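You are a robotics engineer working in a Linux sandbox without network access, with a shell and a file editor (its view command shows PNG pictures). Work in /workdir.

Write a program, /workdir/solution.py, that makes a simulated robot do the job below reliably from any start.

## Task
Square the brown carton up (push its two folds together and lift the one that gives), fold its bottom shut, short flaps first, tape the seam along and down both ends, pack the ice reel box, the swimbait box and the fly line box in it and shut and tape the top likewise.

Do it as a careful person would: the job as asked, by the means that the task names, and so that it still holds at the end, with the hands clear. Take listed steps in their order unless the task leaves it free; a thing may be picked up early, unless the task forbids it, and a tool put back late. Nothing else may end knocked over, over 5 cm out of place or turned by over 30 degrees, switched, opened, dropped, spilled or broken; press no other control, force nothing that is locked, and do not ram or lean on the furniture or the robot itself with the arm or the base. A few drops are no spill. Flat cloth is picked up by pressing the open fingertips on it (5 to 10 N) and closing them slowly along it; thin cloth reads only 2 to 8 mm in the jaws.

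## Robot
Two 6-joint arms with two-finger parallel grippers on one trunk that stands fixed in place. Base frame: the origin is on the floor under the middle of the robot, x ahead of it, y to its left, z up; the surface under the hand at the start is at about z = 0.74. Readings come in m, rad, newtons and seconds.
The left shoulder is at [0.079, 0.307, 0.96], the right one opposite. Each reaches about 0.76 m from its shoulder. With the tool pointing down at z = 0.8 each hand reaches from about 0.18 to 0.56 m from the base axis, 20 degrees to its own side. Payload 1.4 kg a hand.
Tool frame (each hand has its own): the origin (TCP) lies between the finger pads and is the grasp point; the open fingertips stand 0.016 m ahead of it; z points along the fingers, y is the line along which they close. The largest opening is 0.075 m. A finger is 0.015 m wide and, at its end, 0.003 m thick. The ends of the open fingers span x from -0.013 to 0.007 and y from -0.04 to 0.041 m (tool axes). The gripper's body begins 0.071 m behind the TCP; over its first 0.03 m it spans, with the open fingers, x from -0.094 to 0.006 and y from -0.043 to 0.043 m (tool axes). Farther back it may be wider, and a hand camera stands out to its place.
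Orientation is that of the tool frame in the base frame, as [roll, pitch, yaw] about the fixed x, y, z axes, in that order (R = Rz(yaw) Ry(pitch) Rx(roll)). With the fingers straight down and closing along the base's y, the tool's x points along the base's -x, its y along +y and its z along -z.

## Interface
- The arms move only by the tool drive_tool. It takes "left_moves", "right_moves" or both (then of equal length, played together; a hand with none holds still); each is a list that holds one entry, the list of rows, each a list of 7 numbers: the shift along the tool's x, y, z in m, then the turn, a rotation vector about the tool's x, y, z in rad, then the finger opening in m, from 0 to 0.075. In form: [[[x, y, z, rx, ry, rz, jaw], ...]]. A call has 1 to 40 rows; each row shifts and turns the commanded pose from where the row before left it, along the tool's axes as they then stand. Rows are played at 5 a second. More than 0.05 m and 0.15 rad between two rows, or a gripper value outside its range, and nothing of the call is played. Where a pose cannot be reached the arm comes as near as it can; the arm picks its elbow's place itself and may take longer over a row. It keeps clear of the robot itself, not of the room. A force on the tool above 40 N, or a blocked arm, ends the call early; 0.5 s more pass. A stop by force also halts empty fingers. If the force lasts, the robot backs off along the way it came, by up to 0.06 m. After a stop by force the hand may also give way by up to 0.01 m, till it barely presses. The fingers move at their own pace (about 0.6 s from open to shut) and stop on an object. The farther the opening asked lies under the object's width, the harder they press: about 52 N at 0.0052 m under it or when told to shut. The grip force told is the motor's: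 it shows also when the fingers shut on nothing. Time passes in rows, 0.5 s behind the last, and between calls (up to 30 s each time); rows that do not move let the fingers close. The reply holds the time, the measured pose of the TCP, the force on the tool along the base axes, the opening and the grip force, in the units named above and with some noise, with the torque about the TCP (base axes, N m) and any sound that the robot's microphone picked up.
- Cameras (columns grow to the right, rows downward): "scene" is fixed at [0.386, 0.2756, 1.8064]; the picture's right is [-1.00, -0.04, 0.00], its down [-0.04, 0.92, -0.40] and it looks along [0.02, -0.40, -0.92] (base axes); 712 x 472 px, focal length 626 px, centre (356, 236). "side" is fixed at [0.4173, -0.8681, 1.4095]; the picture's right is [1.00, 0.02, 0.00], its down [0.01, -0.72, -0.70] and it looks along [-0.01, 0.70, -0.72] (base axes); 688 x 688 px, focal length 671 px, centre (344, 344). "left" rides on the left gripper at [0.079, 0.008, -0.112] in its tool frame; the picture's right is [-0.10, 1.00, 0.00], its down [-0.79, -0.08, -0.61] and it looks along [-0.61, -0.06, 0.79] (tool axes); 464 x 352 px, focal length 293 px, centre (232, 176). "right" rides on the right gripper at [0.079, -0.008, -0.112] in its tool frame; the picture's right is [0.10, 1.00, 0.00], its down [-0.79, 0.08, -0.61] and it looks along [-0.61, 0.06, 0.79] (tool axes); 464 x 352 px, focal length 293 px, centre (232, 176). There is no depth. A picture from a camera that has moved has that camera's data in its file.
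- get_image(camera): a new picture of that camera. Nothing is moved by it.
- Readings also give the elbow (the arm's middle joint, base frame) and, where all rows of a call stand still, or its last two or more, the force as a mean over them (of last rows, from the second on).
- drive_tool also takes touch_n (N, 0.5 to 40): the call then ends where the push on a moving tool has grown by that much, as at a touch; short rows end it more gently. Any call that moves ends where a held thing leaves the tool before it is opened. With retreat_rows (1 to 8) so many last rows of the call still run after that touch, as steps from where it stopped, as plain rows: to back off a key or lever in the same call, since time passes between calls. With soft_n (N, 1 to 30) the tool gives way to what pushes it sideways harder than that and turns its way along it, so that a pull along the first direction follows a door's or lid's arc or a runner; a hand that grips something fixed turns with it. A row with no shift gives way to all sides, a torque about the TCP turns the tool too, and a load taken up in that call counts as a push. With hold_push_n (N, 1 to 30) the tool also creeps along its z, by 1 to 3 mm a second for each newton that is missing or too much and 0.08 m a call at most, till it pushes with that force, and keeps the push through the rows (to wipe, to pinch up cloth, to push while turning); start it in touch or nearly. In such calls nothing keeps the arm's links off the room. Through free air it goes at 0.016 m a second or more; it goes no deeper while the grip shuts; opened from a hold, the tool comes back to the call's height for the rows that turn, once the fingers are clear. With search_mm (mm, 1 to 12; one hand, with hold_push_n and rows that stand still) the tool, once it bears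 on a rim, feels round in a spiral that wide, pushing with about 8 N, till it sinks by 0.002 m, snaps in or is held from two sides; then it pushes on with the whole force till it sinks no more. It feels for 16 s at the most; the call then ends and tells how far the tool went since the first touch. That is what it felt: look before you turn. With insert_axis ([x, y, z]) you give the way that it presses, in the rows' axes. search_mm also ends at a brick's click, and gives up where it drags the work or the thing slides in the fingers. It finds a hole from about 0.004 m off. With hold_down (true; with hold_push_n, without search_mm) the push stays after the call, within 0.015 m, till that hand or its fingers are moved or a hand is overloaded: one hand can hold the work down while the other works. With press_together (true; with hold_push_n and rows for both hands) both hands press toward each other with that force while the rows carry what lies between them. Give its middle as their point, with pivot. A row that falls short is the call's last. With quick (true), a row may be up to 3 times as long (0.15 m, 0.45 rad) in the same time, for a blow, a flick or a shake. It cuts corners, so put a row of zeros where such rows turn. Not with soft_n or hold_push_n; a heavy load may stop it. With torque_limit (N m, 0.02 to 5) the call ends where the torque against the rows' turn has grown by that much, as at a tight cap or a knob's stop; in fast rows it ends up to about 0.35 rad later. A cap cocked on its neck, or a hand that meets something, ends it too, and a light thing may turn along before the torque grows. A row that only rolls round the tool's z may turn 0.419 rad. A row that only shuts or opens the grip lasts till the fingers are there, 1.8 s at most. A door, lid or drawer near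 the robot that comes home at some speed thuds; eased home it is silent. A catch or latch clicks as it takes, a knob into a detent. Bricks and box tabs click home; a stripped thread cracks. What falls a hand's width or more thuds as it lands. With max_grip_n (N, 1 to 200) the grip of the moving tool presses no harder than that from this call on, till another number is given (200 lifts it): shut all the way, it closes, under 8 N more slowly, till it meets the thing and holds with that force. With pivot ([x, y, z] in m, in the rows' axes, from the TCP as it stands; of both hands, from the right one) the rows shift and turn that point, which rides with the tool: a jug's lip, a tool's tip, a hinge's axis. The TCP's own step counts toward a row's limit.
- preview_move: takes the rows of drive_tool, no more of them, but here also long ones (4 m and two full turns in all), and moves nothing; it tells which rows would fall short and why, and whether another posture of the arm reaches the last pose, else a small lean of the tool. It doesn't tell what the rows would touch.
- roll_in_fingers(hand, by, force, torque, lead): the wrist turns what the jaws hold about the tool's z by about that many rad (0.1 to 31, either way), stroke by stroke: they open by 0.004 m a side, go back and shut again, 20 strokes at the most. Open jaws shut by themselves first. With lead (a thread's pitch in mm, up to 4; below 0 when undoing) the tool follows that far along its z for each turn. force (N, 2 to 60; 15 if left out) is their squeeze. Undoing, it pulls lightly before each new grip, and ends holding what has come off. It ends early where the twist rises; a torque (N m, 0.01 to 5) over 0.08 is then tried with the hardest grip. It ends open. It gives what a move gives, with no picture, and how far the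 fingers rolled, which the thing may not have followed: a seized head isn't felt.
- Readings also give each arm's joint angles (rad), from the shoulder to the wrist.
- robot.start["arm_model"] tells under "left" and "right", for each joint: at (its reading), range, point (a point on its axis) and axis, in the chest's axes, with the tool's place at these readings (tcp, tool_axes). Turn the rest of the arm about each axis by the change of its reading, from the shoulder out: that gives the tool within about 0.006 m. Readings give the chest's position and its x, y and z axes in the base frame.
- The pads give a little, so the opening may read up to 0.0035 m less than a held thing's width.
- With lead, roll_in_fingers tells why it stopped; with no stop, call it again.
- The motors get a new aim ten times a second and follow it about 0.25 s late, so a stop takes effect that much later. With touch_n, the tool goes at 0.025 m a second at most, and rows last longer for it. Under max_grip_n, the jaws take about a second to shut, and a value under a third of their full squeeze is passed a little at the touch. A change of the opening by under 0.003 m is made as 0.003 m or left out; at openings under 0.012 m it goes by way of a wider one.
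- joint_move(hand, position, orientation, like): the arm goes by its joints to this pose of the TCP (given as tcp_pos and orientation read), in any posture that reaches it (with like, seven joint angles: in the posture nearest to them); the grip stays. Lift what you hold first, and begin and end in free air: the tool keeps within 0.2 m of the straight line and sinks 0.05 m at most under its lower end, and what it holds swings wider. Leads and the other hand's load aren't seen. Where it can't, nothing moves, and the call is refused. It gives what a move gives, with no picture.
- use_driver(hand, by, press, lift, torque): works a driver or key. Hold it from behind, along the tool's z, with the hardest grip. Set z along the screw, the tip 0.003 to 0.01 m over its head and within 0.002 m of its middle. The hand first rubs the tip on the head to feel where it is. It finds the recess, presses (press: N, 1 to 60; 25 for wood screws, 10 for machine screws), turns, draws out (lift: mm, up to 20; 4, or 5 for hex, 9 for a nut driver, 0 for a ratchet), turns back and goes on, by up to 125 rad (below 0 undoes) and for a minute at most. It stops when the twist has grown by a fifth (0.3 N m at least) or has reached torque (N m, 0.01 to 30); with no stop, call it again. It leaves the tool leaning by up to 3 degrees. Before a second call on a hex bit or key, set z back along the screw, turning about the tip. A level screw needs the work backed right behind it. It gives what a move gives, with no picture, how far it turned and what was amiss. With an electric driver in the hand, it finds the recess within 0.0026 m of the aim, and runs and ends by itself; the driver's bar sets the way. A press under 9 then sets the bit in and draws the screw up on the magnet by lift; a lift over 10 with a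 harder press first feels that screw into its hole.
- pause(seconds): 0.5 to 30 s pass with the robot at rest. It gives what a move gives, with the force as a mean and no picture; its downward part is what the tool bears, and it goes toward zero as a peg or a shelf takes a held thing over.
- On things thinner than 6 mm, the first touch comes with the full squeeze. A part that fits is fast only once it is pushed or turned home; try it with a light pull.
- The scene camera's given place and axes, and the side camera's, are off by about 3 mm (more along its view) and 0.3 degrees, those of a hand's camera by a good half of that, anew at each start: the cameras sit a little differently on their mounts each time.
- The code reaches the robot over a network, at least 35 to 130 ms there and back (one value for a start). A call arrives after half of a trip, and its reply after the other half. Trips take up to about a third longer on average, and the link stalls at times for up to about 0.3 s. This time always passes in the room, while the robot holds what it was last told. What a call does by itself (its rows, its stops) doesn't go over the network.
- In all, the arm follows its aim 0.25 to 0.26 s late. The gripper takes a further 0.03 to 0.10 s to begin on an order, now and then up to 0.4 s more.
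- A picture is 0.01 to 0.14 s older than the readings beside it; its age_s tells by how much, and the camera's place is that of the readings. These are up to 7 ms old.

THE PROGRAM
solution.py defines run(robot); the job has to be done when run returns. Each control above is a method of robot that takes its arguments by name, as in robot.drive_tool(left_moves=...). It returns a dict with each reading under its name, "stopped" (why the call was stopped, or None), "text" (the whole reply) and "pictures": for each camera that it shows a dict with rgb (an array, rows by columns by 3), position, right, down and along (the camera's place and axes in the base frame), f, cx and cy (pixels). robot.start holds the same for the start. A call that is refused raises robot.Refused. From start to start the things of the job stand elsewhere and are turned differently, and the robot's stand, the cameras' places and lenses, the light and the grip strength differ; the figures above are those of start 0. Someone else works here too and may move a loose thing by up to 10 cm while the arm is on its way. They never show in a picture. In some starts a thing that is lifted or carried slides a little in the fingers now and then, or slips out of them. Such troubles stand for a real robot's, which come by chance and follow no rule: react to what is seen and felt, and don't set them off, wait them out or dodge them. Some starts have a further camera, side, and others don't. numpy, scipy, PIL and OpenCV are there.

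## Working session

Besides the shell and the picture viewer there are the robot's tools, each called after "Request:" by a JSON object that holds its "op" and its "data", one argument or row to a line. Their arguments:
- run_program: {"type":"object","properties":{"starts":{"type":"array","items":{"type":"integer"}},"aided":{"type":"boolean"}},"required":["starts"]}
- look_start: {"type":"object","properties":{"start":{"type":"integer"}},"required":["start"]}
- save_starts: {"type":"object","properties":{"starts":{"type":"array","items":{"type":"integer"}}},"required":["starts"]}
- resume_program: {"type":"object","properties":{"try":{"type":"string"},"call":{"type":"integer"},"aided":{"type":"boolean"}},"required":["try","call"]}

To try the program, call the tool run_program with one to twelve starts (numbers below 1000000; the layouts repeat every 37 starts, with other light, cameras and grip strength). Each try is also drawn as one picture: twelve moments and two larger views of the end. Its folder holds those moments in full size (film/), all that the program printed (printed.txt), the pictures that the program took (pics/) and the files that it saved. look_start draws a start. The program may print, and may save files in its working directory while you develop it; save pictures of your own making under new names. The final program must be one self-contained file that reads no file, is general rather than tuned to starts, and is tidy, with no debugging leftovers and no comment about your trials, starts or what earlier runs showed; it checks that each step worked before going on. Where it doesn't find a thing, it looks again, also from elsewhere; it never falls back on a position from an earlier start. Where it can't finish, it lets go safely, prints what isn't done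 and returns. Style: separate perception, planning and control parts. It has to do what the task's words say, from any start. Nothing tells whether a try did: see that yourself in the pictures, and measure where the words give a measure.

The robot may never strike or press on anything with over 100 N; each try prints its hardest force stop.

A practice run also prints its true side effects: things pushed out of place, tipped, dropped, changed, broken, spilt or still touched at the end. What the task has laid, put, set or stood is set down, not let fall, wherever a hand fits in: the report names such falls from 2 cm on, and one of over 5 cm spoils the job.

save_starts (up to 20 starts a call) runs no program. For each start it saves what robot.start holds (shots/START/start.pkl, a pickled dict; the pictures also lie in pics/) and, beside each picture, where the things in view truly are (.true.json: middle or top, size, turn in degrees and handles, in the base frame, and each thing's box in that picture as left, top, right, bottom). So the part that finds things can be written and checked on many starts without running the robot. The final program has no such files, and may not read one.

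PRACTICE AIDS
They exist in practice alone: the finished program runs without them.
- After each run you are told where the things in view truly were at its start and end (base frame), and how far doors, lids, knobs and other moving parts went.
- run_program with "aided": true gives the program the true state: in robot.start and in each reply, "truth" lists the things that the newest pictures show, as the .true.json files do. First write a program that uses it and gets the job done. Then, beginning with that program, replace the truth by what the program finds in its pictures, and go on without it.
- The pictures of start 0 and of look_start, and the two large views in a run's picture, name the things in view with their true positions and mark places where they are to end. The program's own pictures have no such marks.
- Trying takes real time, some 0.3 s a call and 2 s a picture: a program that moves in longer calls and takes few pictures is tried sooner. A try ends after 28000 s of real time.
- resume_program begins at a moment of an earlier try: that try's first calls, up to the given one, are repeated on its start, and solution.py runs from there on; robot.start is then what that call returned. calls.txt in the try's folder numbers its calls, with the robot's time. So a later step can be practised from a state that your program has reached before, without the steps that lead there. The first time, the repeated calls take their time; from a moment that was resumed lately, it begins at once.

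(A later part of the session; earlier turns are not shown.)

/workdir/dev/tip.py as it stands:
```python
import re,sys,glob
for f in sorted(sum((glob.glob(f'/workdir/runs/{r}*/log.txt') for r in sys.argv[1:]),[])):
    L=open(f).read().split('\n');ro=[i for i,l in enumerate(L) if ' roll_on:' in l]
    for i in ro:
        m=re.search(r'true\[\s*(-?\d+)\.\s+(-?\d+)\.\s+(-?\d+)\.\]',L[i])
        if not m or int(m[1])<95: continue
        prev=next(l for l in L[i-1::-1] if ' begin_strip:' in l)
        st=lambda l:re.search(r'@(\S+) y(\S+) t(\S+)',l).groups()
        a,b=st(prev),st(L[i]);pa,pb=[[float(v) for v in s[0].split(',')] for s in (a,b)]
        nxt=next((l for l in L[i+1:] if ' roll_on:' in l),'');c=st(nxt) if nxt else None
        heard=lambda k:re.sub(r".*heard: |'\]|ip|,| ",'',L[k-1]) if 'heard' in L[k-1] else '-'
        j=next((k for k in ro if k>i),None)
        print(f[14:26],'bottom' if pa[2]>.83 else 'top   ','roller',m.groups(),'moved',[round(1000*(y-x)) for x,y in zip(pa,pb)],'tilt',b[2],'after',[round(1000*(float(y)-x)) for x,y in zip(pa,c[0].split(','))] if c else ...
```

View /workdir/v/a.jpg

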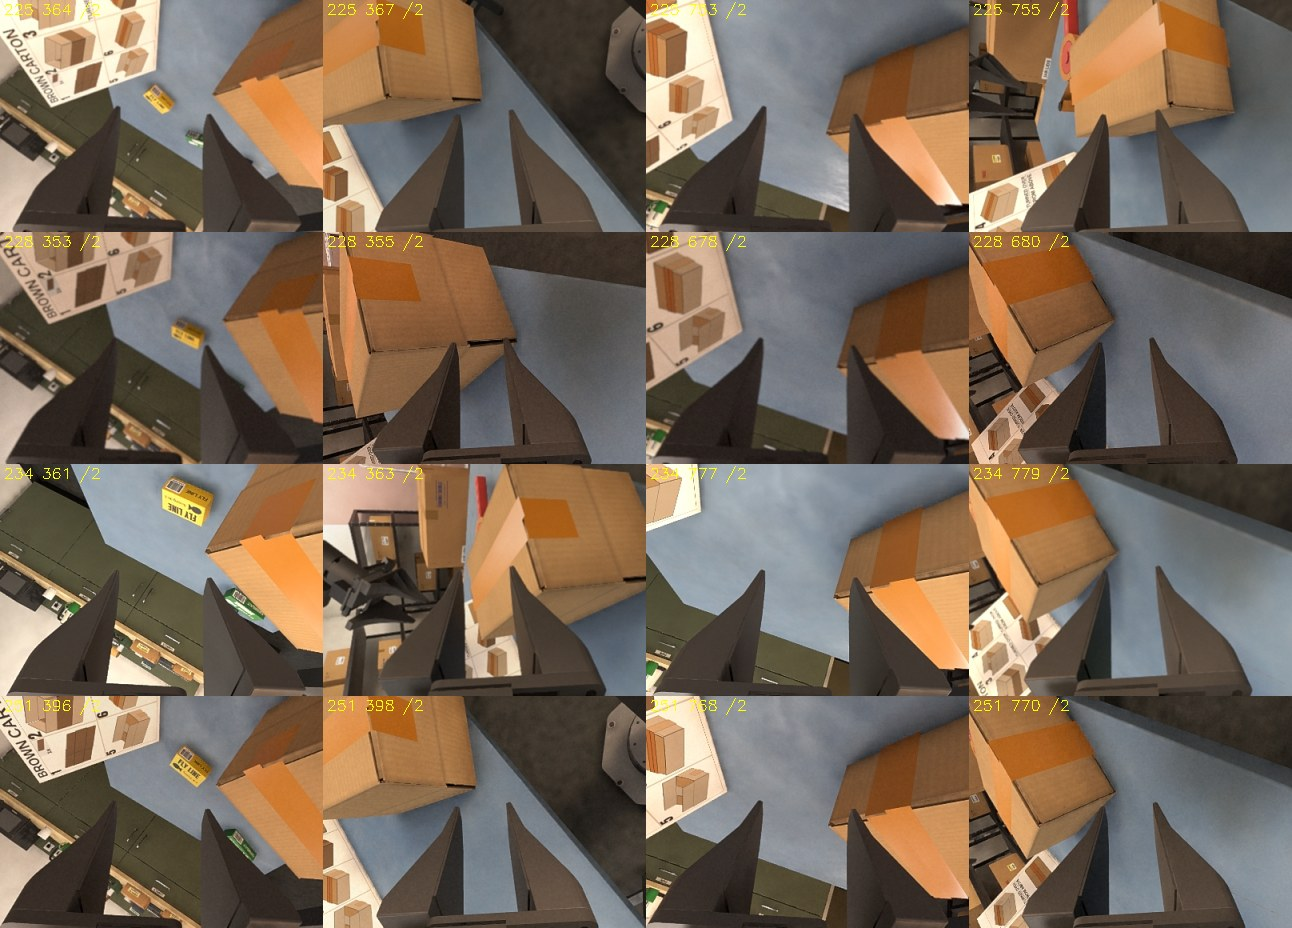

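```bash
cd /workdir && cat src/48_plan_tape.py; grep -n -E "begin_strip|roll_on|heard" runs/107_start228/log.txt | head -40 | cut -c1-330
```

```text
# ----------------------------------------------------------------------------------------------
# Planning: taping. The roller goes up the end wall at +x, along the seam and down the other end wall.
# It presses only on the faces and rounds the corners freely; the left hand holds the carton meanwhile
# ----------------------------------------------------------------------------------------------

ON_END, ON_TOP = INSIDE[0] / 2 + BOARD + ROLLER_RADIUS, LID + ROLLER_RADIUS
START_PUSH, TOP_PUSH, END_PUSH, HOLD_PUSHES, HOLD_OPENING = 6.5, 10, 8, (20, 18), 0.03
TAPE_BEGIN, TAPE_END, OVER_FLAPS, OVER_TOP = 0.0, 0.007, 0.07, 0.035


def roller_legs(first, last):
    """The roller's x and z, the gun's slope in degrees and the push along x and z; first and last are slopes.

    The tape parts if the roller takes hold again far from where it left off, so the corners are rounded closely.
    """
    return {
        "start": [(ON_END + 0.03, TAPE_BEGIN, first, 0, 0), (ON_END, TAPE_BEGIN, first, 0, 0),
                  (ON_END, TAPE_BEGIN, first, -START_PUSH, 0), (ON_END, 0.042, first, -START_PUSH, 0)],
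        "ease": [(ON_END, 0.042, first, 0, 0)],
        "corner": [(ON_END, 0.042, first, 0, 0), (0.134, 0.058, first, 0, 0), (0.129, 0.072, -86, 0, 0),
                   (0.105, 0.072, -82, 0, 0), (0.103, ON_TOP, -82, 0, 0), (0.103, ON_TOP, -82, 0, -TOP_PUSH),
                   (0.04, ON_TOP, -78, -1, -TOP_PUSH)],
        "seam": [(-0.03, ON_TOP, -65, -1, -TOP_PUSH), (-0.102, ON_TOP, -50, -1, -TOP_PUSH),
                 (-0.102, ON_TOP, -50, -1, 0), (-0.112, 0.07, -48, 0, 0), (-0.136, 0.068, last, 0, 0),
                 (-0.138, 0.041, last, 0, 0)],
        "end": [(-0.138, 0.041, last, 0, 0), (-ON_END, 0.041, last, 0, 0), (-ON_END, 0.041, last, END_PUSH, 0),
                (-ON_END, TAPE_END, last, END_PUSH, -1)],
        "again": [(-ON_END, 0.025, last, END_PUSH, 0), (-ON_END, 0.025, last, END_PUSH + 2, 0),
                  (-ON_END, TAPE_END - 0.005, last, END_PUSH + 2, -1)],
        "cut": [(-ON_END, TAPE_END, -48, END_PUSH, 0), (-ON_END - 0.005, TAPE_END - 0.002, -60, END_PUSH, 0),
                (-ON_END - 0.005, TAPE_END - 0.002, -60, 0, 0), (-ON_END - 0.035, TAPE_END + 0.01, -60, 0, 0)],
    }


def roller_stroke(carton, grip, leg):
    x, z, slope, *push = np.array(leg, float).T
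    ahead, up = swung(X, Z, slope * DEG), swung(Z, -X, slope * DEG)
    guns = placed(ROLLER, np.stack([ahead, up, cross(ahead, up)], axis=-1), np.column_stack([x, 0 * x, z]))
    forces = np.column_stack([push[0], 0 * x, push[1]]) @ carton.frame[:3, :3].T
    return Stroke("right", carton.frame @ guns @ grip, forces, apply(inverse(grip), ROLLER))


class Hold:
    """Candidate poses, in the carton's frame, in which the left fingertips lie on a spot of its shut top."""

    def __init__(self, scene, axes, spots, opening, hover, costs=0):
        self.points = np.where(axes[:, 2:, 0] > 0, TIP_HEEL, TIP_TOE)
        self.grips = placed(self.points, axes, spots + LID * Z)
        tools = scene.carton.frame @ self.grips
        score = worth("left", [tools, shifted(tools, hover * Z)], opening, scene.blocks(CARTON, GUN))
        balls = arm_balls("left", tools, opening)
        body = clearance(balls[:, PALM.start:], [scene.carton.folded(range(4), SHUT).hull()])
        self.score = np.minimum(score, PER_METRE * (body - 0.004)) - costs
        self.good = np.argsort(-self.score)[:np.clip(np.sum(self.score > 0), 1, 250)]
        self.balls = balls[self.good]

    def beside(self, other_arm):
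        """The worth, pose and touching point of the best candidate, given all that the other arm sweeps."""
        links = 5 * (spacing(self.balls[:, LINKS], other_arm) - 0.035)
        score = np.min([self.score[self.good], apart(self.balls, other_arm), links], axis=0)
        score += 0.05 * self.score[self.good]
        return score.max(), self.grips[self.good[score.argmax()]], self.points[self.good[score.argmax()]]


def seam_hold(scene):
    """The open fingers stand astride the seam, so that each closes one long flap."""
    tilt, camera, along = grid(np.arange(0, 71, 5) * DEG, vec(-1, 1), vec(-0.075, -0.06, -0.045))
    axes = tool_axes(swung(-Z, X, tilt), camera[:, None] * swung(X, Z, tilt))
    return Hold(scene, axes, along[:, None] * X, 0.05, OVER_FLAPS)


def top_hold(scene):
    """Both fingertips press on the top, so that the carton does not slide away from the roller."""
    tilt, azimuth, camera, x, y = grid(np.arange(10, 71, 10) * DEG, np.arange(0, 360, 15) * DEG, vec(-1, 1),
                                       vec(-0.03, 0, 0.03, 0.06), vec(0, 0.03, 0.05))
    axes = tool_axes(swung(-Z, swung(X, Y, azimuth), tilt), camera[:, None] * swung(swung(X, Y, azimuth), Z, tilt))
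    return Hold(scene, axes, np.column_stack([x, y, 0 * x]), HOLD_OPENING, OVER_TOP, 0.4 * y + 0.3 * np.abs(x))


class Taping:
    """The grip on the gun, its slopes at both ends and the left hand's two holds, for the carton as it stands."""

    def __init__(self, scene, grips=None):
        self.scene, self.load = scene, scene.things[GUN].load
        self.blocks = scene.blocks(CARTON, GUN) + [TABLE_BLOCK]
        grips = gun_grip(np.ones(3), np.full(3, -0.045), vec(0, 10, 20) * DEG) if grips is None else grips
        holds, plans = (seam_hold(scene), top_hold(scene)), []
        for grip in grips:
            start = max((self.rated(grip, first, 0, ["start", "corner"], holds[0]) for first in (-86, -92, -100)),
                        key=lambda plan: plan[0])
            end = max((self.rated(grip, 0, last, ["end", "cut"], holds[1]) for last in (-40, -35, -30)),
                      key=lambda plan: plan[0] + 0.003 * plan[2])
            rest = self.rated(grip, 0, end[2], ["seam"])[0]
            plans.append((min(start[0], end[0], rest) + 0.05 * (start[0] + end[0]), grip, start, end))
        self.worth, self.grip, start, end = plans[best(vec(*[plan[0] for plan in plans]), "tape the seam")]
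        self.legs, self.holds = roller_legs(start[1], end[2]), (start[3], end[3])

    def rated(self, grip, first, last, names, hold=None):
        legs = roller_legs(first, last)
        tools = roller_stroke(self.scene.carton, grip, sum((legs[name] for name in names), [])).tools
        score = worth("right", tools[:, None], 0.022, self.blocks, self.load(grip))[0]
        if hold is None or score < LEAST:
            return score - LEAST * (score < LEAST), first, last, None
        swept = arm_balls("right", tools[[0, len(tools) // 2, -1]], 0.022, self.load(grip)[::2])
        held, *touch = hold.beside(np.delete(swept, np.r_[1:14, 16:29], axis=1).reshape(-1, 4))
        return min(score, held), first, last, touch

    def stroke(self, name):
        return roller_stroke(self.scene.carton, self.grip, self.legs[name])

    def pressed(self, index, heights, pushes):
        """A stroke of the left hand through some heights over one of its holds."""
        grip, point = self.holds[index]
        tools = shifted(self.scene.carton.frame @ grip, vec(*heights)[:, None] * Z)
        return Stroke("left", tools, -vec(*pushes)[:, None] * Z, point)

    def backed(self, name, hold):
        """A leg on an end wall, and the end of a hold kept up so that it takes most of the roller's sideways push."""
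        roller = self.stroke(name)
        forces = hold.forces[-1] - 0.65 * roller.forces * (1, 1, 0)
        return roller, Stroke("left", [hold.tools[-1]] * len(forces), forces, hold.points[-1])

    def left_over_top(self, index, tool):
        """How far the left fingertips of a tool at this pose are over the shut carton's top."""
        return apply(inverse(self.scene.carton.frame) @ tool, self.holds[index][1])[2] - LID


def plan_taping(scene):
    taping = Taping(scene)
    return taping.worth, taping


277:[286 495s] begin_strip:3199 | l[ 0.345 -0.129  0.975] e[-2. -1.  3.] 0.9d F[-0.  0. -0.] g75 w87 b 89 89 50 45 t 0 -0 2 0 @0.467,-0.130,0.866 y138 t90
278:[287 497s] begin_strip:3199 | l[ 0.344 -0.127  0.957] e[ 4. -9. 23.] 4.9d F[-1. -1.  5.] g60 f1:fbf-1 f1:bbf-1 w87 b 89 89 58 55 t 0 -0 2 0 @0.467,-0.130,0.866 y138 t90
279:[288 499s] begin_strip:3199 | l[ 0.343 -0.123  0.933] e[ 11. -18.  37.] 9.1d F[ 1. -1.  8.] g40 f1:fbf-4 f1:bbf-4 w87 b 90 90 82 82 t 0 -0 2 1 @0.467,-0.130,0.866 y138 t90
280:[289 502s] begin_strip:3199 | l[ 0.34  -0.122  0.913] e[ 29. -47.  71.] 19.6d F[-0. -0. 19.] g30 f0:fbf-6 f0:bbf-5 f4:rbf-7 f7:rw+2 w87 b 90 90 90 90 t 0 -0 2 1 @0.467,-0.130,0.866 y138 t90
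281:[293 507s]    ! ['heard: rip, rip']
282:[293 507s] roll_on:3183 | r[ 0.517 -0.271  1.091] e[ 18. -18.  -4.] 10.3d F[ 3. -4. -5.] g22 H14:lbf-4 H14:fbf-1 H18:lw-7 held[-3. -5. -1.] | l[ 0.343 -0.126  0.92 ] e[ 26. -44.  70.] 18.1d F[-1.  1. 18.] g30 f4:fbf-5 f4:bbf-6 f1:rbf-6 roller[108.  -5.  35.] true[114.  -2.  38.] w87 b 90 90 90 90 t 0? -0 2 1 @0.458,-0.124,0.
283:[294 509s] begin_strip:3208 | r[ 0.523 -0.276  1.101] e[ -5.  -0. -12.] 3.6d F[-1.  0. -6.] g22 H18:lbf-1 H18:lw-4 held[-3. -3. -1.] | l[ 0.342 -0.123  0.915] e[ 30. -48.  74.] 20.0d F[ 0. -1. 18.] g30 f4:fbf-5 f4:bbf-5 f4:rbf-5 roller[126.  -1.  44.] true[127.  -1.  47.] w87 b 90 90 90 90 t 0? -0 2 1 @0.467,-0.130,0.866 y13
285:[298 516s]    ! ['heard: rip, rip, rip']
286:[298 516s] roll_on:3183 | r[ 0.436 -0.199  1.115] e[ 8. -1. 20.] 6.7d F[ 2. -1.  6.] g22 H20:lbf-1 H18:fbf-6 H19:bbf-6 held[-6. -4.  1.] roller[32. -5. 58.] true[35. -1. 63.] w87 b 90 90 90 90 t 0? -0 2 -0 @0.468,-0.129,0.866 y138 t90
287:[299 520s] begin_strip:3211 | l[ 0.346 -0.124  1.003] e[-1.  0.  1.] 0.5d F[ 0.  0. -2.] g30 w87 b 90 90 90 90 t 0? -0 2 -0 @0.468,-0.129,0.866 y138 t90
289:[303 524s] begin_strip:3213>travel | l[0.265 0.441 0.958] e[-1.  0. -2.] 0.6d F[ 0. -0. -0.] g30 
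290:[304 533s]    ! ['heard: rip, rip, rip, rip']
291:[305 535s] roll_on:3183 | r[ 0.219 -0.006  1.054] e[ -4.   1. -10.] 2.1d F[ 0. -0. -3.] g22 held[-6. -1.  3.] roller[-143.   -1.   39.] true[-146.    3.   43.] w87 b 90 90 90 90 t 0? -0 2 0 @0.468,-0.129,0.866 y138 t90
295:[311 547s]    ! ['heard: rip, rip']
296:[311 547s] roll_on:3183 | r[ 0.234 -0.021  1.016] e[-11.  20.  -4.] 9.7d F[-5.  4. -2.] g22 H17:bbf+2 H17:rbf?-2 H20:rw-8 held[-8.  1.  2.] | l[ 0.44  -0.133  0.918] e[ 19. -27.  49.] 16.8d F[ 1.  0. 17.] g30 f4:fbf-6 f4:rbf?-1 roller[-118.   -8.    5.] true[-126.   -0.    8.] w87 b 90 90? 90 90 t 0 -0 2 0 @0.467,-0.130,0.86
297:[312 552s]    ! ['heard: snap']
595:[611 1051s] begin_strip:3199 | l[ 0.347 -0.126  0.897] e[-1.  0.  0.] 0.5d F[ 0. -1.  0.] g75 w87 b 90 90? 90? 90 t 89 89 48 46 @0.462,-0.121,0.792 y-40 t90
596:[612 1053s] begin_strip:3199 | l[ 0.346 -0.124  0.881] e[ 6. -9. 20.] 5.1d F[ 0. -2.  3.] g60 f1:ftf-1 f1:btf-1 w87 b 90 90? 90? 90 t 89 89 59 58 @0.461,-0.121,0.792 y-40 t90
597:[613 1055s] begin_strip:3199 | l[ 0.343 -0.12   0.856] e[ 12. -18.  32.] 8.4d F[0. 1. 8.] g40 f1:ftf-4 f1:btf-3 w87 b 90 90? 90? 90 t 90 90 84 85 @0.462,-0.120,0.792 y-41 t90
598:[614 1058s] begin_strip:3199 | l[ 0.343 -0.117  0.841] e[ 33. -47.  70.] 19.9d F[ 0. -1. 20.] g30 f4:ltf-5 f4:ftf-5 f4:btf-4 w87 b 90 90? 90? 90 t 90 90 90 90 @0.462,-0.120,0.792 y-41 t90
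599:[618 1064s]    ! ['heard: rip, rip']
600:[618 1064s] roll_on:3183 | r[ 0.525 -0.268  1.017] e[ 23. -20.  -0.] 12.2d F[ 5. -4. -7.] g22 H20:rw-8 H20:rtf-2 held[-2. -5. -1.] | l[ 0.346 -0.12   0.844] e[ 29. -42.  64.] 18.0d F[-0.  0. 18.] g30 f1:ltf-5 f4:ftf-6 f4:btf-6 roller[119.  -2.  37.] true[125.  -0.  39.] w87 b 90? 90? 90? 90 t 90 90 90 90 @0.462,-0.120,0.792 
601:[619 1065s] begin_strip:3208 | r[ 0.527 -0.272  1.022] e[ -5.  -1. -13.] 3.9d F[-1.  0. -5.] g22 H20:rw-2 H20:rtf+1 held[-2. -2.  0.] | l[ 0.345 -0.12   0.842] e[ 34. -50.  72.] 20.5d F[-0. -0. 20.] g30 f1:ltf-4 f4:ftf-6 f4:btf-6 roller[126.  -1.  42.] true[127.  -0.  44.] w87 b 90? 90? 90? 90 t 90 90 90 90 @0.462,-0.120,0.7
604:[623 1074s]    ! ['heard: rip, rip, rip']
605:[623 1074s] roll_on:3183 | r[ 0.44  -0.195  1.04 ] e[12. -2. 21.] 7.4d F[ 1. -2.  5.] g22 H18:ftf-6 H19:btf-5 H18:rtf-1 held[-5. -4.  1.] roller[36. -2. 59.] true[40.  1. 64.] w87 b 90? 90? 90? 90 t 90 90 90 90 @0.462,-0.120,0.792 y-41 t90
606:[624 1077s] begin_strip:3211 | l[ 0.347 -0.124  0.926] e[ 0.  1. -1.] 0.2d F[-0.  1. -1.] g30 w87 b 90? 90? 90? 90 t 90 90 90 90 @0.462,-0.120,0.792 y-41 t90
608:[628 1082s] begin_strip:3213>travel | l[0.266 0.442 0.96 ] e[-1.  1.  0.] 0.5d F[1. 0. 1.] g30 
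609:[629 1090s]    ! ['heard: rip, rip, rip, rip']
610:[630 1092s] roll_on:3183 | r[ 0.22  -0.008  0.978] e[ -2.  -0. -10.] 2.2d F[-0. -0. -4.] g22 held[-5. -2.  3.] roller[-141.    0.   39.] true[-142.    4.   44.] w87 b 90? 90? 90? 90 t 90 90 90 90 @0.462,-0.120,0.792 y-41 t90
614:[636 1104s]    ! ['heard: rip, rip']
615:[636 1104s] roll_on:3183 | r[ 0.231 -0.022  0.938] e[-11.  19.  -5.] 10.1d F[-5.  5. -4.] g22 H18:lw-7 H16:ltf-1 H16:ftf+2 held[-7.  2.  3.] | l[ 0.433 -0.128  0.846] e[ 21. -35.  46.] 16.3d F[ 0. -1. 20.] g30 f4:ltf+1 f4:ftf-5 roller[-119.   -9.    2.] true[-127.   -0.    4.] w87 b 90? 90? 90? 90 t 90 90 90 90 @0.462,-0.120
616:[637 1109s]    ! ['heard: snap']
```

```bash
cd /workdir && cat src/60_rig.py; python3 dev/tip.py 106 105 | head -40
```

```text
# ----------------------------------------------------------------------------------------------
# Control: the arms
# ----------------------------------------------------------------------------------------------

ROW_TIME, MOST_ROWS = 0.2, 40


def thinned(start, path, shift, turn):
    """Few of a way's poses, with about this shift or turn between them."""
    poses = np.array([start, *path])
    distance, angle = gap(poses[:-1], poses[1:])
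    cost = np.append(0, np.cumsum(np.maximum(np.maximum(distance / shift, angle / turn), 1e-6)))
    places = np.interp(np.linspace(0, cost[-1], int(np.ceil(1.05 * cost[-1])) + 1)[1:], cost, np.arange(len(poses)))
    return [between(poses[k], poses[k + 1], place - k)
            for place, k in zip(places, np.minimum(places.astype(int), len(poses) - 2))]


class Rig:
    """The robot, driven by the true poses of its hands."""

    def __init__(self, robot, scene):
        self.robot, self.scene, self.reading = robot, scene, robot.start
        self.calibration = Calibration(robot.start)
        self.sent = {hand: read_pose(robot.start, hand) for hand in HANDS}
        self.openings = dict.fromkeys(HANDS, OPEN)
        self.held, self.fallen, self.heard = {}, set(), []
        eyes = [picture["position"] for camera, picture in robot.start["pictures"].items() if camera not in HANDS]
        self.rests = {hand: plan_rest(hand, eyes) for hand in HANDS}

    def at(self, hand):
        return self.calibration.true(hand, read_pose(self.reading, hand))

    def gap(self, hand):
        return self.reading[hand + "_finger_gap"]

    def force(self, hand):
        return np.array(self.reading[hand + "_contact_force"])

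    def load(self, hand):
        if hand in self.held:
            name, grip = self.held[hand]
            return self.scene.things[name].load(grip)

    def balls(self, hand):
        return arm_balls(hand, self.at(hand), self.gap(hand), self.load(hand))

    def view(self, camera, picture=None):
        picture = picture or self.robot.get_image(camera=camera)["pictures"][camera]
        return View(camera, picture, self.calibration, [arm_balls(h, self.at(h), self.gap(h)) for h in HANDS])

    def bearing(self, hand, tools):
        """The poses to aim at, so that a heavy load does not pull the hand down from these."""
        name, grip = self.held.get(hand, (None, None))
        return pressing(hand, tools, GUN_WEIGHT * Z, apply(inverse(grip), GUN_WEIGHT_POINT)) if name == GUN else tools

    def follow(self, paths, speed=0.1, spin=0.6, still=0, **options):
        """Move hands together through equally many poses each. Gives whether a wanted touch has ended the move."""
        aims = {hand: np.array([self.sent[hand], *self.calibration.read(hand, self.bearing(hand, np.array(path)))])
                for hand, path in paths.items()}
        distance, angle = np.max([gap(path[:-1], path[1:]) for path in aims.values()], axis=0)
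        counts = np.ceil(np.maximum(distance / speed, angle / spin) / ROW_TIME - 0.02).astype(int)
        steps = [(k, (n + 1) / count) for k, count in enumerate(counts) for n in range(count)]
        steps += [(len(counts) - 1, 1)] * max(still, not steps)
        for first in range(0, len(steps), MOST_ROWS):
            moves = {}
            for hand, path in aims.items():
                rows = []
                for k, share in steps[first:first + MOST_ROWS]:
                    aim = between(path[k], path[k + 1], share)
                    step, self.sent[hand] = inverse(self.sent[hand]) @ aim, aim
                    rows.append([float(value) for value in (*step[:3, 3], *rotvec_of(step), self.openings[hand])])
                moves[hand + "_moves"] = [rows]
            trouble = self.call(self.robot.drive_tool, **moves, **options)
            if trouble:
                self.sent.update({hand: read_pose(self.reading, hand) for hand in paths})
                if "touch_n" in options and "as was asked" in trouble:
                    return True
                raise Mishap(trouble)
        return False

    def lower(self, hand, tools, leeway=0.008):
        """Take a hand gently down through some poses; it may bear on something only at about the last one's height."""
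        if self.follow({hand: tools}, 0.03, touch_n=10) and self.at(hand)[2, 3] > tools[-1][2, 3] + leeway:
            raise Mishap(f"the {hand} hand has met something on its way down")

    def call(self, control, **arguments):
        """Gives what has cut the call short, if anything."""
        try:
            self.reading = control(**arguments)
        except self.robot.Refused as refusal:
            return "refused: " + str(refusal)
        lines, trouble = self.reading["text"].split("\n"), self.reading["stopped"]
        self.heard += [sound for line in lines if line.startswith("heard") for sound in re.findall(r"\w+", line)]
        if trouble:
            self.sent = {hand: read_pose(self.reading, hand) for hand in HANDS}
        for hand, (name, grip) in list(self.held.items()):
            thing, frame = self.scene.things[name], self.at(hand) @ inverse(grip)
            if self.gap(hand) < 0.012 or f"({hand} hand): the held thing left" in str(trouble):
                self.fallen.add(self.release(hand))
                frame, trouble = thing.resting(frame), f"the {name} has slipped out of the fingers"
            self.scene.put(at(thing, frame))
        return trouble or next((line for line in lines if "out of reach" in line), None)

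    def hold(self, hand, name, grip, tool):
        """Note that a hand has taken a thing with its tool at a pose, and give the pose at which the thing lay."""
        self.held[hand] = name, grip
        self.fallen.discard(name)
        return tool @ inverse(grip)

    def release(self, hand):
        """Note that a hand carries its load no longer, and give the load's name."""
        return self.held.pop(hand)[0]

    def play(self, *strokes, **manner):
        return self.follow({stroke.hand: stroke.aims() for stroke in strokes}, **manner)

    def pause(self, seconds):
        if trouble := self.call(self.robot.pause, seconds=seconds):
            raise Mishap(trouble)

    def set_fingers(self, hand, opening, force=200, rows=4):
        self.openings[hand] = opening
        trouble = self.call(self.robot.drive_tool, max_grip_n=force,
                            **{hand + "_moves": [[[0.0] * 6 + [float(opening)]] * rows]})
        if trouble and "left the tool" not in trouble:
            raise Mishap(trouble)

    def rooms(self, hand, opening):
        """The clearances of an arm from each thing, the table and the robot, as a function of its tool's poses."""
        load, other = self.load(hand), self.balls(OTHER[hand])
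        scene = self.scene.without(*[name for name, _ in self.held.values()])
        groups = [scene.blocks(*set(scene.things) - {name}) for name in scene.things] + [[TABLE_BLOCK]]
        groups += [scene.carton.blocks()] if CARTON in scene.things else []

        def rooms(tools):
            balls = arm_balls(hand, tools, opening, load)
            from_things = [clearance(balls, group) for group in groups]
            return np.stack([*from_things, own_room(balls), spacing(balls, other) - 0.03], -1)

        return rooms

    def travel(self, hand, goal, opening=None):
        """Take a hand through free air to a pose; the other arm makes way if it has to."""
        opening = self.openings[hand] if opening is None else opening
        self.make_way(hand, [goal])
        rooms = self.rooms(hand, self.gap(hand) if hand in self.held else max(opening, self.gap(hand)))
        path = free_path(hand, self.at(hand), goal, rooms)
        if path is None:
            raise Mishap(f"the {hand} arm finds no free way")
        self.openings[hand] = opening
        speed, spin = (0.16, 0.55) if hand in self.held else (0.24, 0.72)
        self.follow({hand: thinned(self.at(hand), path, speed * ROW_TIME, spin * ROW_TIME)}, speed, spin, still=1)
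        distance, angle = gap(self.sent[hand], read_pose(self.reading, hand))
        if distance > 0.02 and hand not in self.held:
            raise Mishap(f"something holds the {hand} hand back")
        if (distance > 0.004 or angle > 2 * DEG) and hand not in self.held:
            self.sent[hand] = read_pose(self.reading, hand)
            self.follow({hand: [goal]}, still=1)

    def make_way(self, hand, tools):
        """Draw the other arm back if it is idle and near any of these poses."""
        other = OTHER[hand]
        near = spacing(arm_balls(hand, np.array(tools), OPEN, self.load(hand)), self.balls(other)).min() < 0.06
        if near and other not in self.held and not self.resting(other):
            self.rest(other)

    def resting(self, hand):
        return gap(self.at(hand), self.rests[hand])[0] < 0.03

    def rest(self, *hands):
        for hand in hands:
            if not self.resting(hand):
                self.travel(hand, self.rests[hand])

    def withdraw(self):
        """Stop pressing with both hands at once, and back each out of whatever it has stopped in."""
        with contextlib.suppress(Mishap):
            self.follow({hand: [self.at(hand)] for hand in HANDS}, 0.06)
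        scene = self.scene.without(*[name for name, _ in self.held.values()])
        for hand in HANDS:
            if hand not in self.held and self.reading[hand + "_gripper_force"] > 2 and self.gap(hand) > BOARD / 3:
                self.set_fingers(hand, min(self.gap(hand) + 0.025, OPEN))
        for hand in sorted(HANDS, key=lambda hand: hand not in self.held):
            if self.rooms(hand, self.gap(hand))(self.at(hand)).min() < 0.02:
                way = plan_withdrawal(scene, hand, self.at(hand), self.gap(hand), self.balls(OTHER[hand]),
                                      self.load(hand))
                with contextlib.suppress(Mishap):
                    self.follow({hand: [way]}, 0.06)


106_start225 bottom roller ('119', '3', '37') moved [-5, 3, 5] tilt 90 after [0, 0, 0] r rrrr | l[ 0.354 -0.14   0.914]
106_start225 bottom roller ('115', '-1', '39') moved [-6, 4, 7] tilt 90 after [0, -1, 0] rr rrr | l[ 0.353 -0.131  0.913]
106_start228 bottom roller ('116', '-1', '37') moved [-7, 5, 7] tilt 90 after [0, 1, 0] rr rrr | l[ 0.346 -0.133  0.914]
106_start251 bottom roller ('115', '-0', '41') moved [-8, 5, 8] tilt 90 after [0, 0, 0] rr rrrr | l[ 0.348 -0.141  0.916]
```

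```bash
cd /workdir && cat dev/load.py; ls runs/107_start228/ | head -40; cat dev/tip4.py; cat src/40_scene.py
```

```text
import sys,glob,time,json
exec(''.join(open(f).read() for f in sorted(glob.glob('/workdir/src/*.py')))+"RESUME='';STOP_BEFORE=99;NO_SIDE=0;KEEP_VIEWS=0;SPLIT=''\n"+open('/workdir/dev/wrap.py').read())
Dev.log=open('/dev/null','w')
class NoCal:
    def camera(s,c,g): return g
def plain_view(f):
    p=json.load(open(f[:-4]+'.json'));p['rgb']=cv2.imread(f)[...,::-1];return View(f[:-4].split('_')[-1],p,NoCal(),[])
calls.txt
cover.txt
film
film.png
fits.pkl
log.txt
pics
printed.txt
solution.py
state_0.key
state_0.pkl
state_1.key
state_1.pkl
state_10.key
state_10.pkl
state_11.key
state_11.pkl
state_12.key
state_12.pkl
state_13.key
state_13.pkl
state_14.key
state_14.pkl
state_15.key
state_15.pkl
state_16.key
state_16.pkl
state_2.key
state_2.pkl
state_3.key
state_3.pkl
state_4.key
state_4.pkl
state_5.key
state_5.pkl
state_6.key
state_6.pkl
state_7.key
state_7.pkl
state_8.key
from plan import *
s=base(.7)
for yaw in(-125,-115,-110,-105,-100,-95):
  for x in(.34,.37,.40,.43,.46):
    o=f'{yaw} x{x}: '
    for y in(-.15,-.10,-.05,0):
        P=upright(vec(x,y,TABLE),yaw*DEG);s.put(Carton(-5*DEG,frame=lying(P,85*DEG)))
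        goals=[standing(a,b,p).frame for a,b in((.4,-.22),(.38,-.14)) for p in(130,150,170)]
        o+=f' sq{Squaring(P[None],FLAT).worth([])[0]:.2f}'
        try:
            w,h,g,way=plan_pinch(s,goals,.02);o+=f' {h[0]}{w:.2f} {way[-1][1,3]:.2f} {heading(way[-1][:3,0])/DEG:.0f} |'
        except Mishap:o+=f'   -          |'
    print(o.replace('0.','.'),flush=True)
# ----------------------------------------------------------------------------------------------
# Planning: the scene, and the rating of moves. A worth is the least margin of any joint, in rad,
# or the least clearance, with a centimetre counted as a quarter of a radian
# ----------------------------------------------------------------------------------------------

AMPLE, PER_METRE, LEAST = 0.4, 25, 0.04


class Mishap(Exception):
    """A step has gone wrong; it may be tried again."""


class Moved(Mishap):
    """A thing has turned out to be elsewhere."""


class NoWay(Mishap):
    """The arms cannot do a step with the things where they are."""


class Stuck(Exception):
    """A step cannot be done."""


class Scene:
    """What is known of the table and of the things on it."""

    def __init__(self):
        self.things, self.table = {}, None

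    @property
    def carton(self):
        return self.things[CARTON]

    def put(self, thing):
        self.things[thing.name] = thing

    def having(self, *things):
        """A copy of the scene in which these things are otherwise."""
        twin = copy.copy(self)
        twin.things = {**self.things, **{thing.name: thing for thing in things}}
        return twin

    def without(self, *names):
        twin = copy.copy(self)
        twin.things = {name: thing for name, thing in self.things.items() if name not in names}
        return twin

    @contextlib.contextmanager
    def wary_of(self, thing):
        """Pictures from afar may mislead, so the hands also keep clear of where a thing was thought to be."""
        if gap(thing.frame, self.things[thing.name].frame)[0] > 0.025:
            self.put(at(Thing("doubt", {}, [at(thing, pose()).hull()]), thing.frame))
        try:
            yield
        finally:
            self.things.pop("doubt", None)

    def blocks(self, *but):
        """The things as obstacles, a carton as its hull."""
        groups = [[thing.hull()] if name == CARTON else thing.blocks(0.008 * (name == LEAFLET))
                  for name, thing in self.things.items() if name not in but]
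        return sum(groups, [])

    def hiding(self, name):
        """What may hide a thing from a camera."""
        return TRUNK + PLINTHS + [block for other, thing in self.things.items() if other != name
                                  for block in thing.blocks()]

    def inland(self, points):
        """How far points lie within the table's edges."""
        return -(points[..., :2] @ self.table[:, :2].T + self.table[:, 2]).max(axis=-1)


def attitudes(tilts, step=20):
    """Tool orientations with the fingers leaning by these angles from straight down, every way round."""
    tilt, azimuth, roll = grid(np.array(tilts) * DEG, *[np.arange(0, 360, step) * DEG] * 2)
    along, level = swung(-Z, swung(X, Y, azimuth), tilt), swung(Y, -X, azimuth)
    return tool_axes(along, swung(level, cross(along, level), roll))[(tilt > 0) | (azimuth == 0)]


def worth(hand, tools, opening, blocks, load=None, slack=0.0, score=None):
    """The worth of each candidate; tools are stacked by moment, then by candidate. Slack adds to the clearance."""
    tools = np.asarray(tools)
    reach = reach_margin(hand, tools).min(axis=0)
    score = np.minimum(reach - 0.6 * np.maximum(reach - AMPLE / 2, 0), AMPLE if score is None else score)
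    for moment in tools:
        keep = np.flatnonzero(score > 0)
        for part in np.array_split(keep, len(keep) // 500 + 1) if len(keep) else ():
            balls = arm_balls(hand, moment[part], opening, load)
            room = np.minimum(clearance(balls, blocks) + slack, own_room(balls) / 2)
            score[part] = np.minimum(score[part], PER_METRE * room)
    return score


def best(score, what):
    index = np.unravel_index(np.argmax(score), np.shape(score))
    if np.asarray(score)[index] < LEAST:
        raise NoWay("the arms find no way to " + what)
    return index if len(index) > 1 else index[0]


def some(places, what):
    if not len(places):
        raise NoWay("there is no place " + what)
    return places


def best_plan(planner, choices):
    """The best plan that a planner makes for any of these choices. A plan begins with its worth."""
    plans, failure = [], None
    for choice in choices:
        try:
            plans.append(planner(choice))
        except Mishap as mishap:
            failure = mishap
    if not plans:
        raise failure
    return max(plans, key=lambda plan: plan[0])


def planned_worth(planner, *arguments):
    """The worth of what a planner makes of its task; zero where it finds no way."""
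    try:
        return planner(*arguments)[0]
    except Mishap:
        return 0


def apart(first, second):
    """The worth of the gap between the two arms."""
    return 5 * (spacing(first[..., 1::2, :], second[..., 1::2, :]) - 0.025)


def best_pair(tools, scores, openings, what, count=40):
    """For each hand the index of its candidate, so that both are good and the arms stay apart."""
    picks, balls = {}, {}
    for hand in HANDS:
        order = np.argsort(-scores[hand])[:max(np.sum(scores[hand] > scores[hand].max() / 2), 1)]
        picks[hand] = order[np.unique(np.int32(np.linspace(0, 1, count) ** 2 * (len(order) - 1)))]
        balls[hand] = arm_balls(hand, np.asarray(tools[hand])[:, picks[hand]], openings[hand])
    gaps = np.min([apart(left[:, None], right) for left, right in zip(*balls.values())], axis=0)
    left, right = (scores[hand][picks[hand]] for hand in HANDS)
    score = np.minimum(np.minimum.outer(left, right), gaps) + 0.02 * np.add.outer(left, right)
    return {hand: picks[hand][index] for hand, index in zip(HANDS, best(score, what))}, score.max()


class Stroke:
    """Tool poses in turn, each with the force that a point of the tool is to push with there."""

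    def __init__(self, hand, tools, forces=(0, 0, 0), points=TIP):
        self.hand, self.tools = hand, np.asarray(tools)
        self.forces, self.points = (np.broadcast_to(values, (len(tools), 3)) for values in (forces, points))

    def moved(self, shift):
        return Stroke(self.hand, shift @ self.tools, self.forces @ shift[:3, :3].T, self.points)

    def aims(self):
        return [pressing(self.hand, *moment) for moment in zip(self.tools, self.forces, self.points)]
```

```bash
cd /workdir && cat dev/wrap.py | head -150
```

```text
# ======================= development wrapper (not part of the program) =======================
import pickle, sys, types, glob, time, traceback, os, builtins
np.set_printoptions(precision=3, suppress=True, linewidth=220)
def wrap(angle, period=2 * np.pi): return (angle + period / 2) % period - period / 2
class Dev:
    truth = {}; fresh = (); calls = 0; clock = 0; log = None; job = None; nview = 0
def dlog(*a):
    print(f'[{Dev.calls} {Dev.clock:.0f}s]', *a, file=Dev.log, flush=True)
class Spy:
    def __init__(s, robot):
        s.robot = robot; s.start = robot.start; s.Refused = robot.Refused; s.note(robot.start)
        if NO_SIDE and 'side' in s.start.get('pictures', {}):
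            s.start = dict(s.start); s.start['pictures'] = {k: v for k, v in s.start['pictures'].items() if k != 'side'}
    def note(s, r):
        Dev.clock = r.get('clock', Dev.clock)
        for t in r.get('truth') or []:
            n = t['name'].replace('red ', ''); o = Dev.truth.get(n)
            if o and (n in ITEMS or n == GUN) and n not in [v[0] for v in (Dev.job.rig.held.values() if Dev.job else ())] and (np.linalg.norm(np.subtract(t['centre'], o['centre'])) > .004 or abs(t['yaw'] - o['yaw']) > 3):
                dlog('   MOVED', n, o['centre'], o['yaw'], '->', t['centre'], t['yaw'], t['tilt'])
        for t in r.get('truth') or []: Dev.truth[t['name'].replace('brown carton ', '').replace('red ', '')] = t
        Dev.fresh = [t['name'].replace('brown carton ', '').replace('red ', '') for t in r.get('truth') or []]
    def __getattr__(s, name):
        def call(**kw):
            r = getattr(s.robot, name)(**kw); Dev.calls += 1; s.note(r)
            if name != 'get_image':
                ex = [l for l in r['text'].split('\n') if l and not l.startswith(('left_', 'right_', 'clock', 'chest', 'left joints', 'right joints', 'stops so far'))]
                if ex: dlog('   !', ex)
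            return r
        return call
def state():
    T = Dev.truth
    if 'brown carton' not in T: return ''
    g = lambda n: (f"{T[n]['now']:.0f}" + ('' if n in Dev.fresh else '?')) if n in T else '-'
    c = T['brown carton']
    return f"w{g('right wall')} b " + ' '.join(g(n + ' bottom flap') for n in ('left', 'right', 'front', 'back')) + ' t ' + ' '.join(g(n + ' top flap') for n in ('left', 'right', 'front', 'back')) + f" @{c['centre'][0]:.3f},{c['centre'][1]:.3f},{c['centre'][2]:.3f} y{c['yaw']:.0f} t{c['tilt']:.0f}"
def xyy(f): return f"({f[0,3]:.3f},{f[1,3]:.3f},{f[2,3]:.3f},{heading(f[:3,0])/DEG:.0f})"
def error(thing):
    T = Dev.truth
    if thing.name not in T: return 'no truth'
    t = T[thing.name]; stale = '' if thing.name in Dev.fresh else '(stale)'
    if thing.name == CARTON:
        mine = [thing.blocks()[k].frame[:3, 3] for k in (6, 9)]
        e = min((m - t['centre'] for m in mine), key=np.linalg.norm)
        ax = np.array(T['front bottom flap']['axis']) if 'front bottom flap' in T else swung(X, Y, t['yaw'] * DEG)
        return f"err{(1000*e).round(1)} {wrap(heading(thing.frame[:3,0])-heading(ax),np.pi)/DEG:+.1f}d lean{thing.lean/DEG:.1f} up{(thing.upper/DEG).round()} {stale} {state()}"
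    return f"err{(1000*(thing.frame[:3,3]-t['centre'])).round(1)} {wrap(heading(thing.frame[:3,0])-t['yaw']*DEG,2*np.pi if thing.name==GUN else np.pi)/DEG:+.1f}d tilt{t['tilt']} {stale}"
def caller(skip=('follow', 'play', 'f', 'travel', 'look', 'rest', 'make_way')):
    f = sys._getframe(2); names = []
    while f and f.f_code.co_name in skip: names.append(f.f_code.co_name); f = f.f_back
    return f'{f.f_code.co_name}:{f.f_lineno}' + ('>travel' if 'travel' in names else '')
def patch(cls, name, after):
    old = getattr(cls, name)
    def f(s, *a, **k):
        r = old(s, *a, **k); after(s, r, *a, **k); return r
    setattr(cls, name, f)
def true_blocks():
    out = {}
    for n, t in Dev.truth.items():
        if 'pivot' in t:
            c, a = np.array(t['centre']), unit(np.array(t['axis'], float)); o = c - t['pivot']; o = unit(o - a * (o @ a))
            short = n.split()[0] in ('left', 'right')
            size = (FLAP, (0.143 if short else 0.213), BOARD) if 'flap' in n else ((0.15, 0.0934, BOARD) if short else (0.22, 0.101, BOARD))
            out[''.join(w[0] for w in n.split()) + ('' if n in Dev.fresh else '?')] = Block(pose(c, np.column_stack([o, a, cross(o, a)])), size)
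        elif n in ITEMS and t['tilt'] < 10: out[n[:3]] = Block(upright(vec(*t['centre']), t['yaw'] * DEG), ITEMS[n][1])
        elif n == GUN and t['tilt'] < 10:
            for k, b in enumerate(moved(upright(vec(*t['centre']), t['yaw'] * DEG), tape_gun().solids)): out[f'gun{min(k,2)}' + "'" * (k - 2)] = b
    out['table'] = TABLE_BLOCK
    return out
def contacts(rig, h, near=.003):
    balls = rig.balls(h); o = ''
    for n, b in true_blocks().items():
        if h in rig.held and n[:3] in rig.held[h][0]: continue
        d = b.distance(balls[:, :3]) - balls[:, 3]
        for g, sl in (('f', FINGERS), ('P', PALM), ('L', LINKS), ('H', slice(59, None))):
            if len(d[sl]) and d[sl].min() < near: k = d[sl].argmin(); o += f" {g}{k % 15 if g == 'f' else k}:{n}{1000*d[sl].min():+.0f}"
    return o
def after_follow(s, r, paths, *a, **k):
    o = caller()
    for h in paths:
        d = inverse(s.sent[h]) @ read_pose(s.reading, h)
        o += f" | {h[0]}{s.at(h)[:3,3]} e{(1000*(read_pose(s.reading,h)[:3,3]-s.sent[h][:3,3])).round()} {np.linalg.norm(rotvec_of(d))/DEG:.1f}d F{s.force(h).round()} g{1000*s.gap(h):.0f}{contacts(s, h)}"
        if h in s.held and s.held[h][0] in Dev.fresh:
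            n, g = s.held[h]; f = s.at(h) @ inverse(g); o += f" held{(1000 * (np.array(Dev.truth[n]['centre']) - f[:3, 3]) @ s.at(h)[:3, :3]).round()}"
    dlog(o + (roller_note(s) if 'right' in paths else ''), '' if 'travel' in o else state())
patch(Rig, 'follow', after_follow)
_follow = Rig.follow
def f(s, paths, *a, **k):
    who = caller().split(':')[0]; n = len(next(iter(paths.values())))
    if who not in SPLIT.split(',') or n < 4 or 'travel' in caller(): return _follow(s, paths, *a, **k)
    for i in range(0, n, 2):
        r = _follow(s, {h: p[i:i + 2] for h, p in paths.items()}, *a, **k)
        if KEEP_VIEWS:
            c = 'side' if 'side' in s.calibration.cameras else 'scene'
            cv2.imwrite(f'snap_{Dev.calls:04d}.png', np.asarray(s.robot.get_image(camera=c)['pictures'][c]['rgb'], np.uint8)[..., ::-1])
    return r
Rig.follow = f
patch(Rig, 'set_fingers', lambda s, r, h, *a, **k: dlog('fingers', h, f"{1000*s.gap(h):.1f}mm {s.reading[h+'_gripper_force']}N"))
patch(Rig, 'pause', lambda s, r, *a: dlog('pause', a, state()))
patch(Lookout, 'locate', lambda s, r, name, views, *a: dlog('LOC', name, xyy(r.frame), [v.camera[:2] for v in views], error(r)))
patch(Lookout, 'search', lambda s, r, thing, *a: dlog('FOUND', r.name, xyy(r.frame), error(r)))
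patch(Lookout, 'inspect_flaps', lambda s, r, *a: dlog('FLAPS', xyy(s.scene.carton.frame), error(s.scene.carton)))
patch(Calibration, 'fit', lambda s, r, *a: dlog('CAL', r.hits, r.shown, [(s.offsets[h] / DEG).round(1) for h in HANDS], error(r.thing)))
_view_init = View.__init__
def view_init(s, camera, picture, calibration, arms):
    _view_init(s, camera, picture, calibration, arms)
    s.recipe = (int(np.asarray(picture['rgb'], np.int64).sum()), {k: v for k, v in picture.items() if k != 'rgb'}, [np.float32(a) for a in arms])
View.__init__ = view_init
def keep(kind, *what):
    with open('fits.pkl', 'ab') as h: Dump(h).dump((Dev.calls, kind, dict(Dev.truth), *what))
_refined = refined
def after_load(s, g, hand, *a, **k):
    n = s.rig.held[hand][0]; t = Dev.truth.get(n); f = s.scene.things[n].frame; o = ''
    if t:
        o = f"err{(1000*(f[:3,3]-t['centre']) @ f[:3,:3]).round(1)}"
        if n == GUN: o += f" handle{(1000*(apply(f,HANDLE)-t['handles'][0]) @ f[:3,:3]).round(1)}"
    dlog('LOAD', n, g[:3, 3].round(4), g[:3, 2].round(3), o, '' if n in Dev.fresh else '(stale)')
patch(Lookout, 'inspect_load', after_load)
def refined(views, thing, *a):
    fit = _refined(views, thing, *a)
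    if sys._getframe(1).f_code.co_name in ('glance', '<genexpr>', 'inspect_flaps', 'inspect_load') and sys._getframe(2).f_code.co_name != 'find':
        dlog('   fit', thing.name, fit.hits, fit.shown, f'{fit.share:.2f}'); keep('refined', views, thing, a, fit.thing)
    return fit
_find = find
def find(views, thing, *a):
    fit = _find(views, thing, *a); dlog('   find', thing.name, fit.hits, fit.shown, f'{fit.share:.2f}', len(views)); keep('find', views, thing, a, fit.thing); return fit
_wfr = with_flap_read
def with_flap_read(views, carton, index, hiding, trust=2.0):
    r = _wfr(views, carton, index, hiding, trust)
    if abs(r.upper[index] - carton.upper[index]) > 12 * DEG: dlog('   flap', index, round(carton.upper[index] / DEG), '->', round(r.upper[index] / DEG)); keep('flap', views, carton, (hiding, index, trust), r)
    return r
class Dump(pickle.Pickler):
    def persistent_id(s, o):
        if isinstance(o, Spy): return 'robot'
        if isinstance(o, View): return ('view', o.camera, o.frame, *o.recipe)
        if isinstance(o, (type, types.FunctionType)) and globals().get(o.__name__) is o: return o.__name__
    def reducer_override(s, o):
        if globals().get(type(o).__name__) is type(o) and hasattr(o, '__dict__') and type(o).__module__ == Dev.__module__: return (object.__new__, (type(o),), o.__dict__)
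        return NotImplemented
def dump(o, f):
    with open(f, 'wb') as h: Dump(h).dump(o)
    np.savetxt(f[:-3] + 'key', state_key(o[0].rig.reading))
def state_key(r): return vec(r['clock'] / 1000, *r['left_tcp_pos'], *r['right_tcp_pos'], *r['left_joint angles'], *r['right_joint angles'])
def undump(f, robot=None):
    class U(pickle.Unpickler):
        def persistent_load(s, p): return robot if p == 'robot' else globals()[p]
    return U(open(f, 'rb')).load()
def run(robot):
    Dev.log = open('log.txt', 'w'); spy = Spy(robot); first = 0; t0 = time.time()
    if robot.start['clock'] > 0:
```

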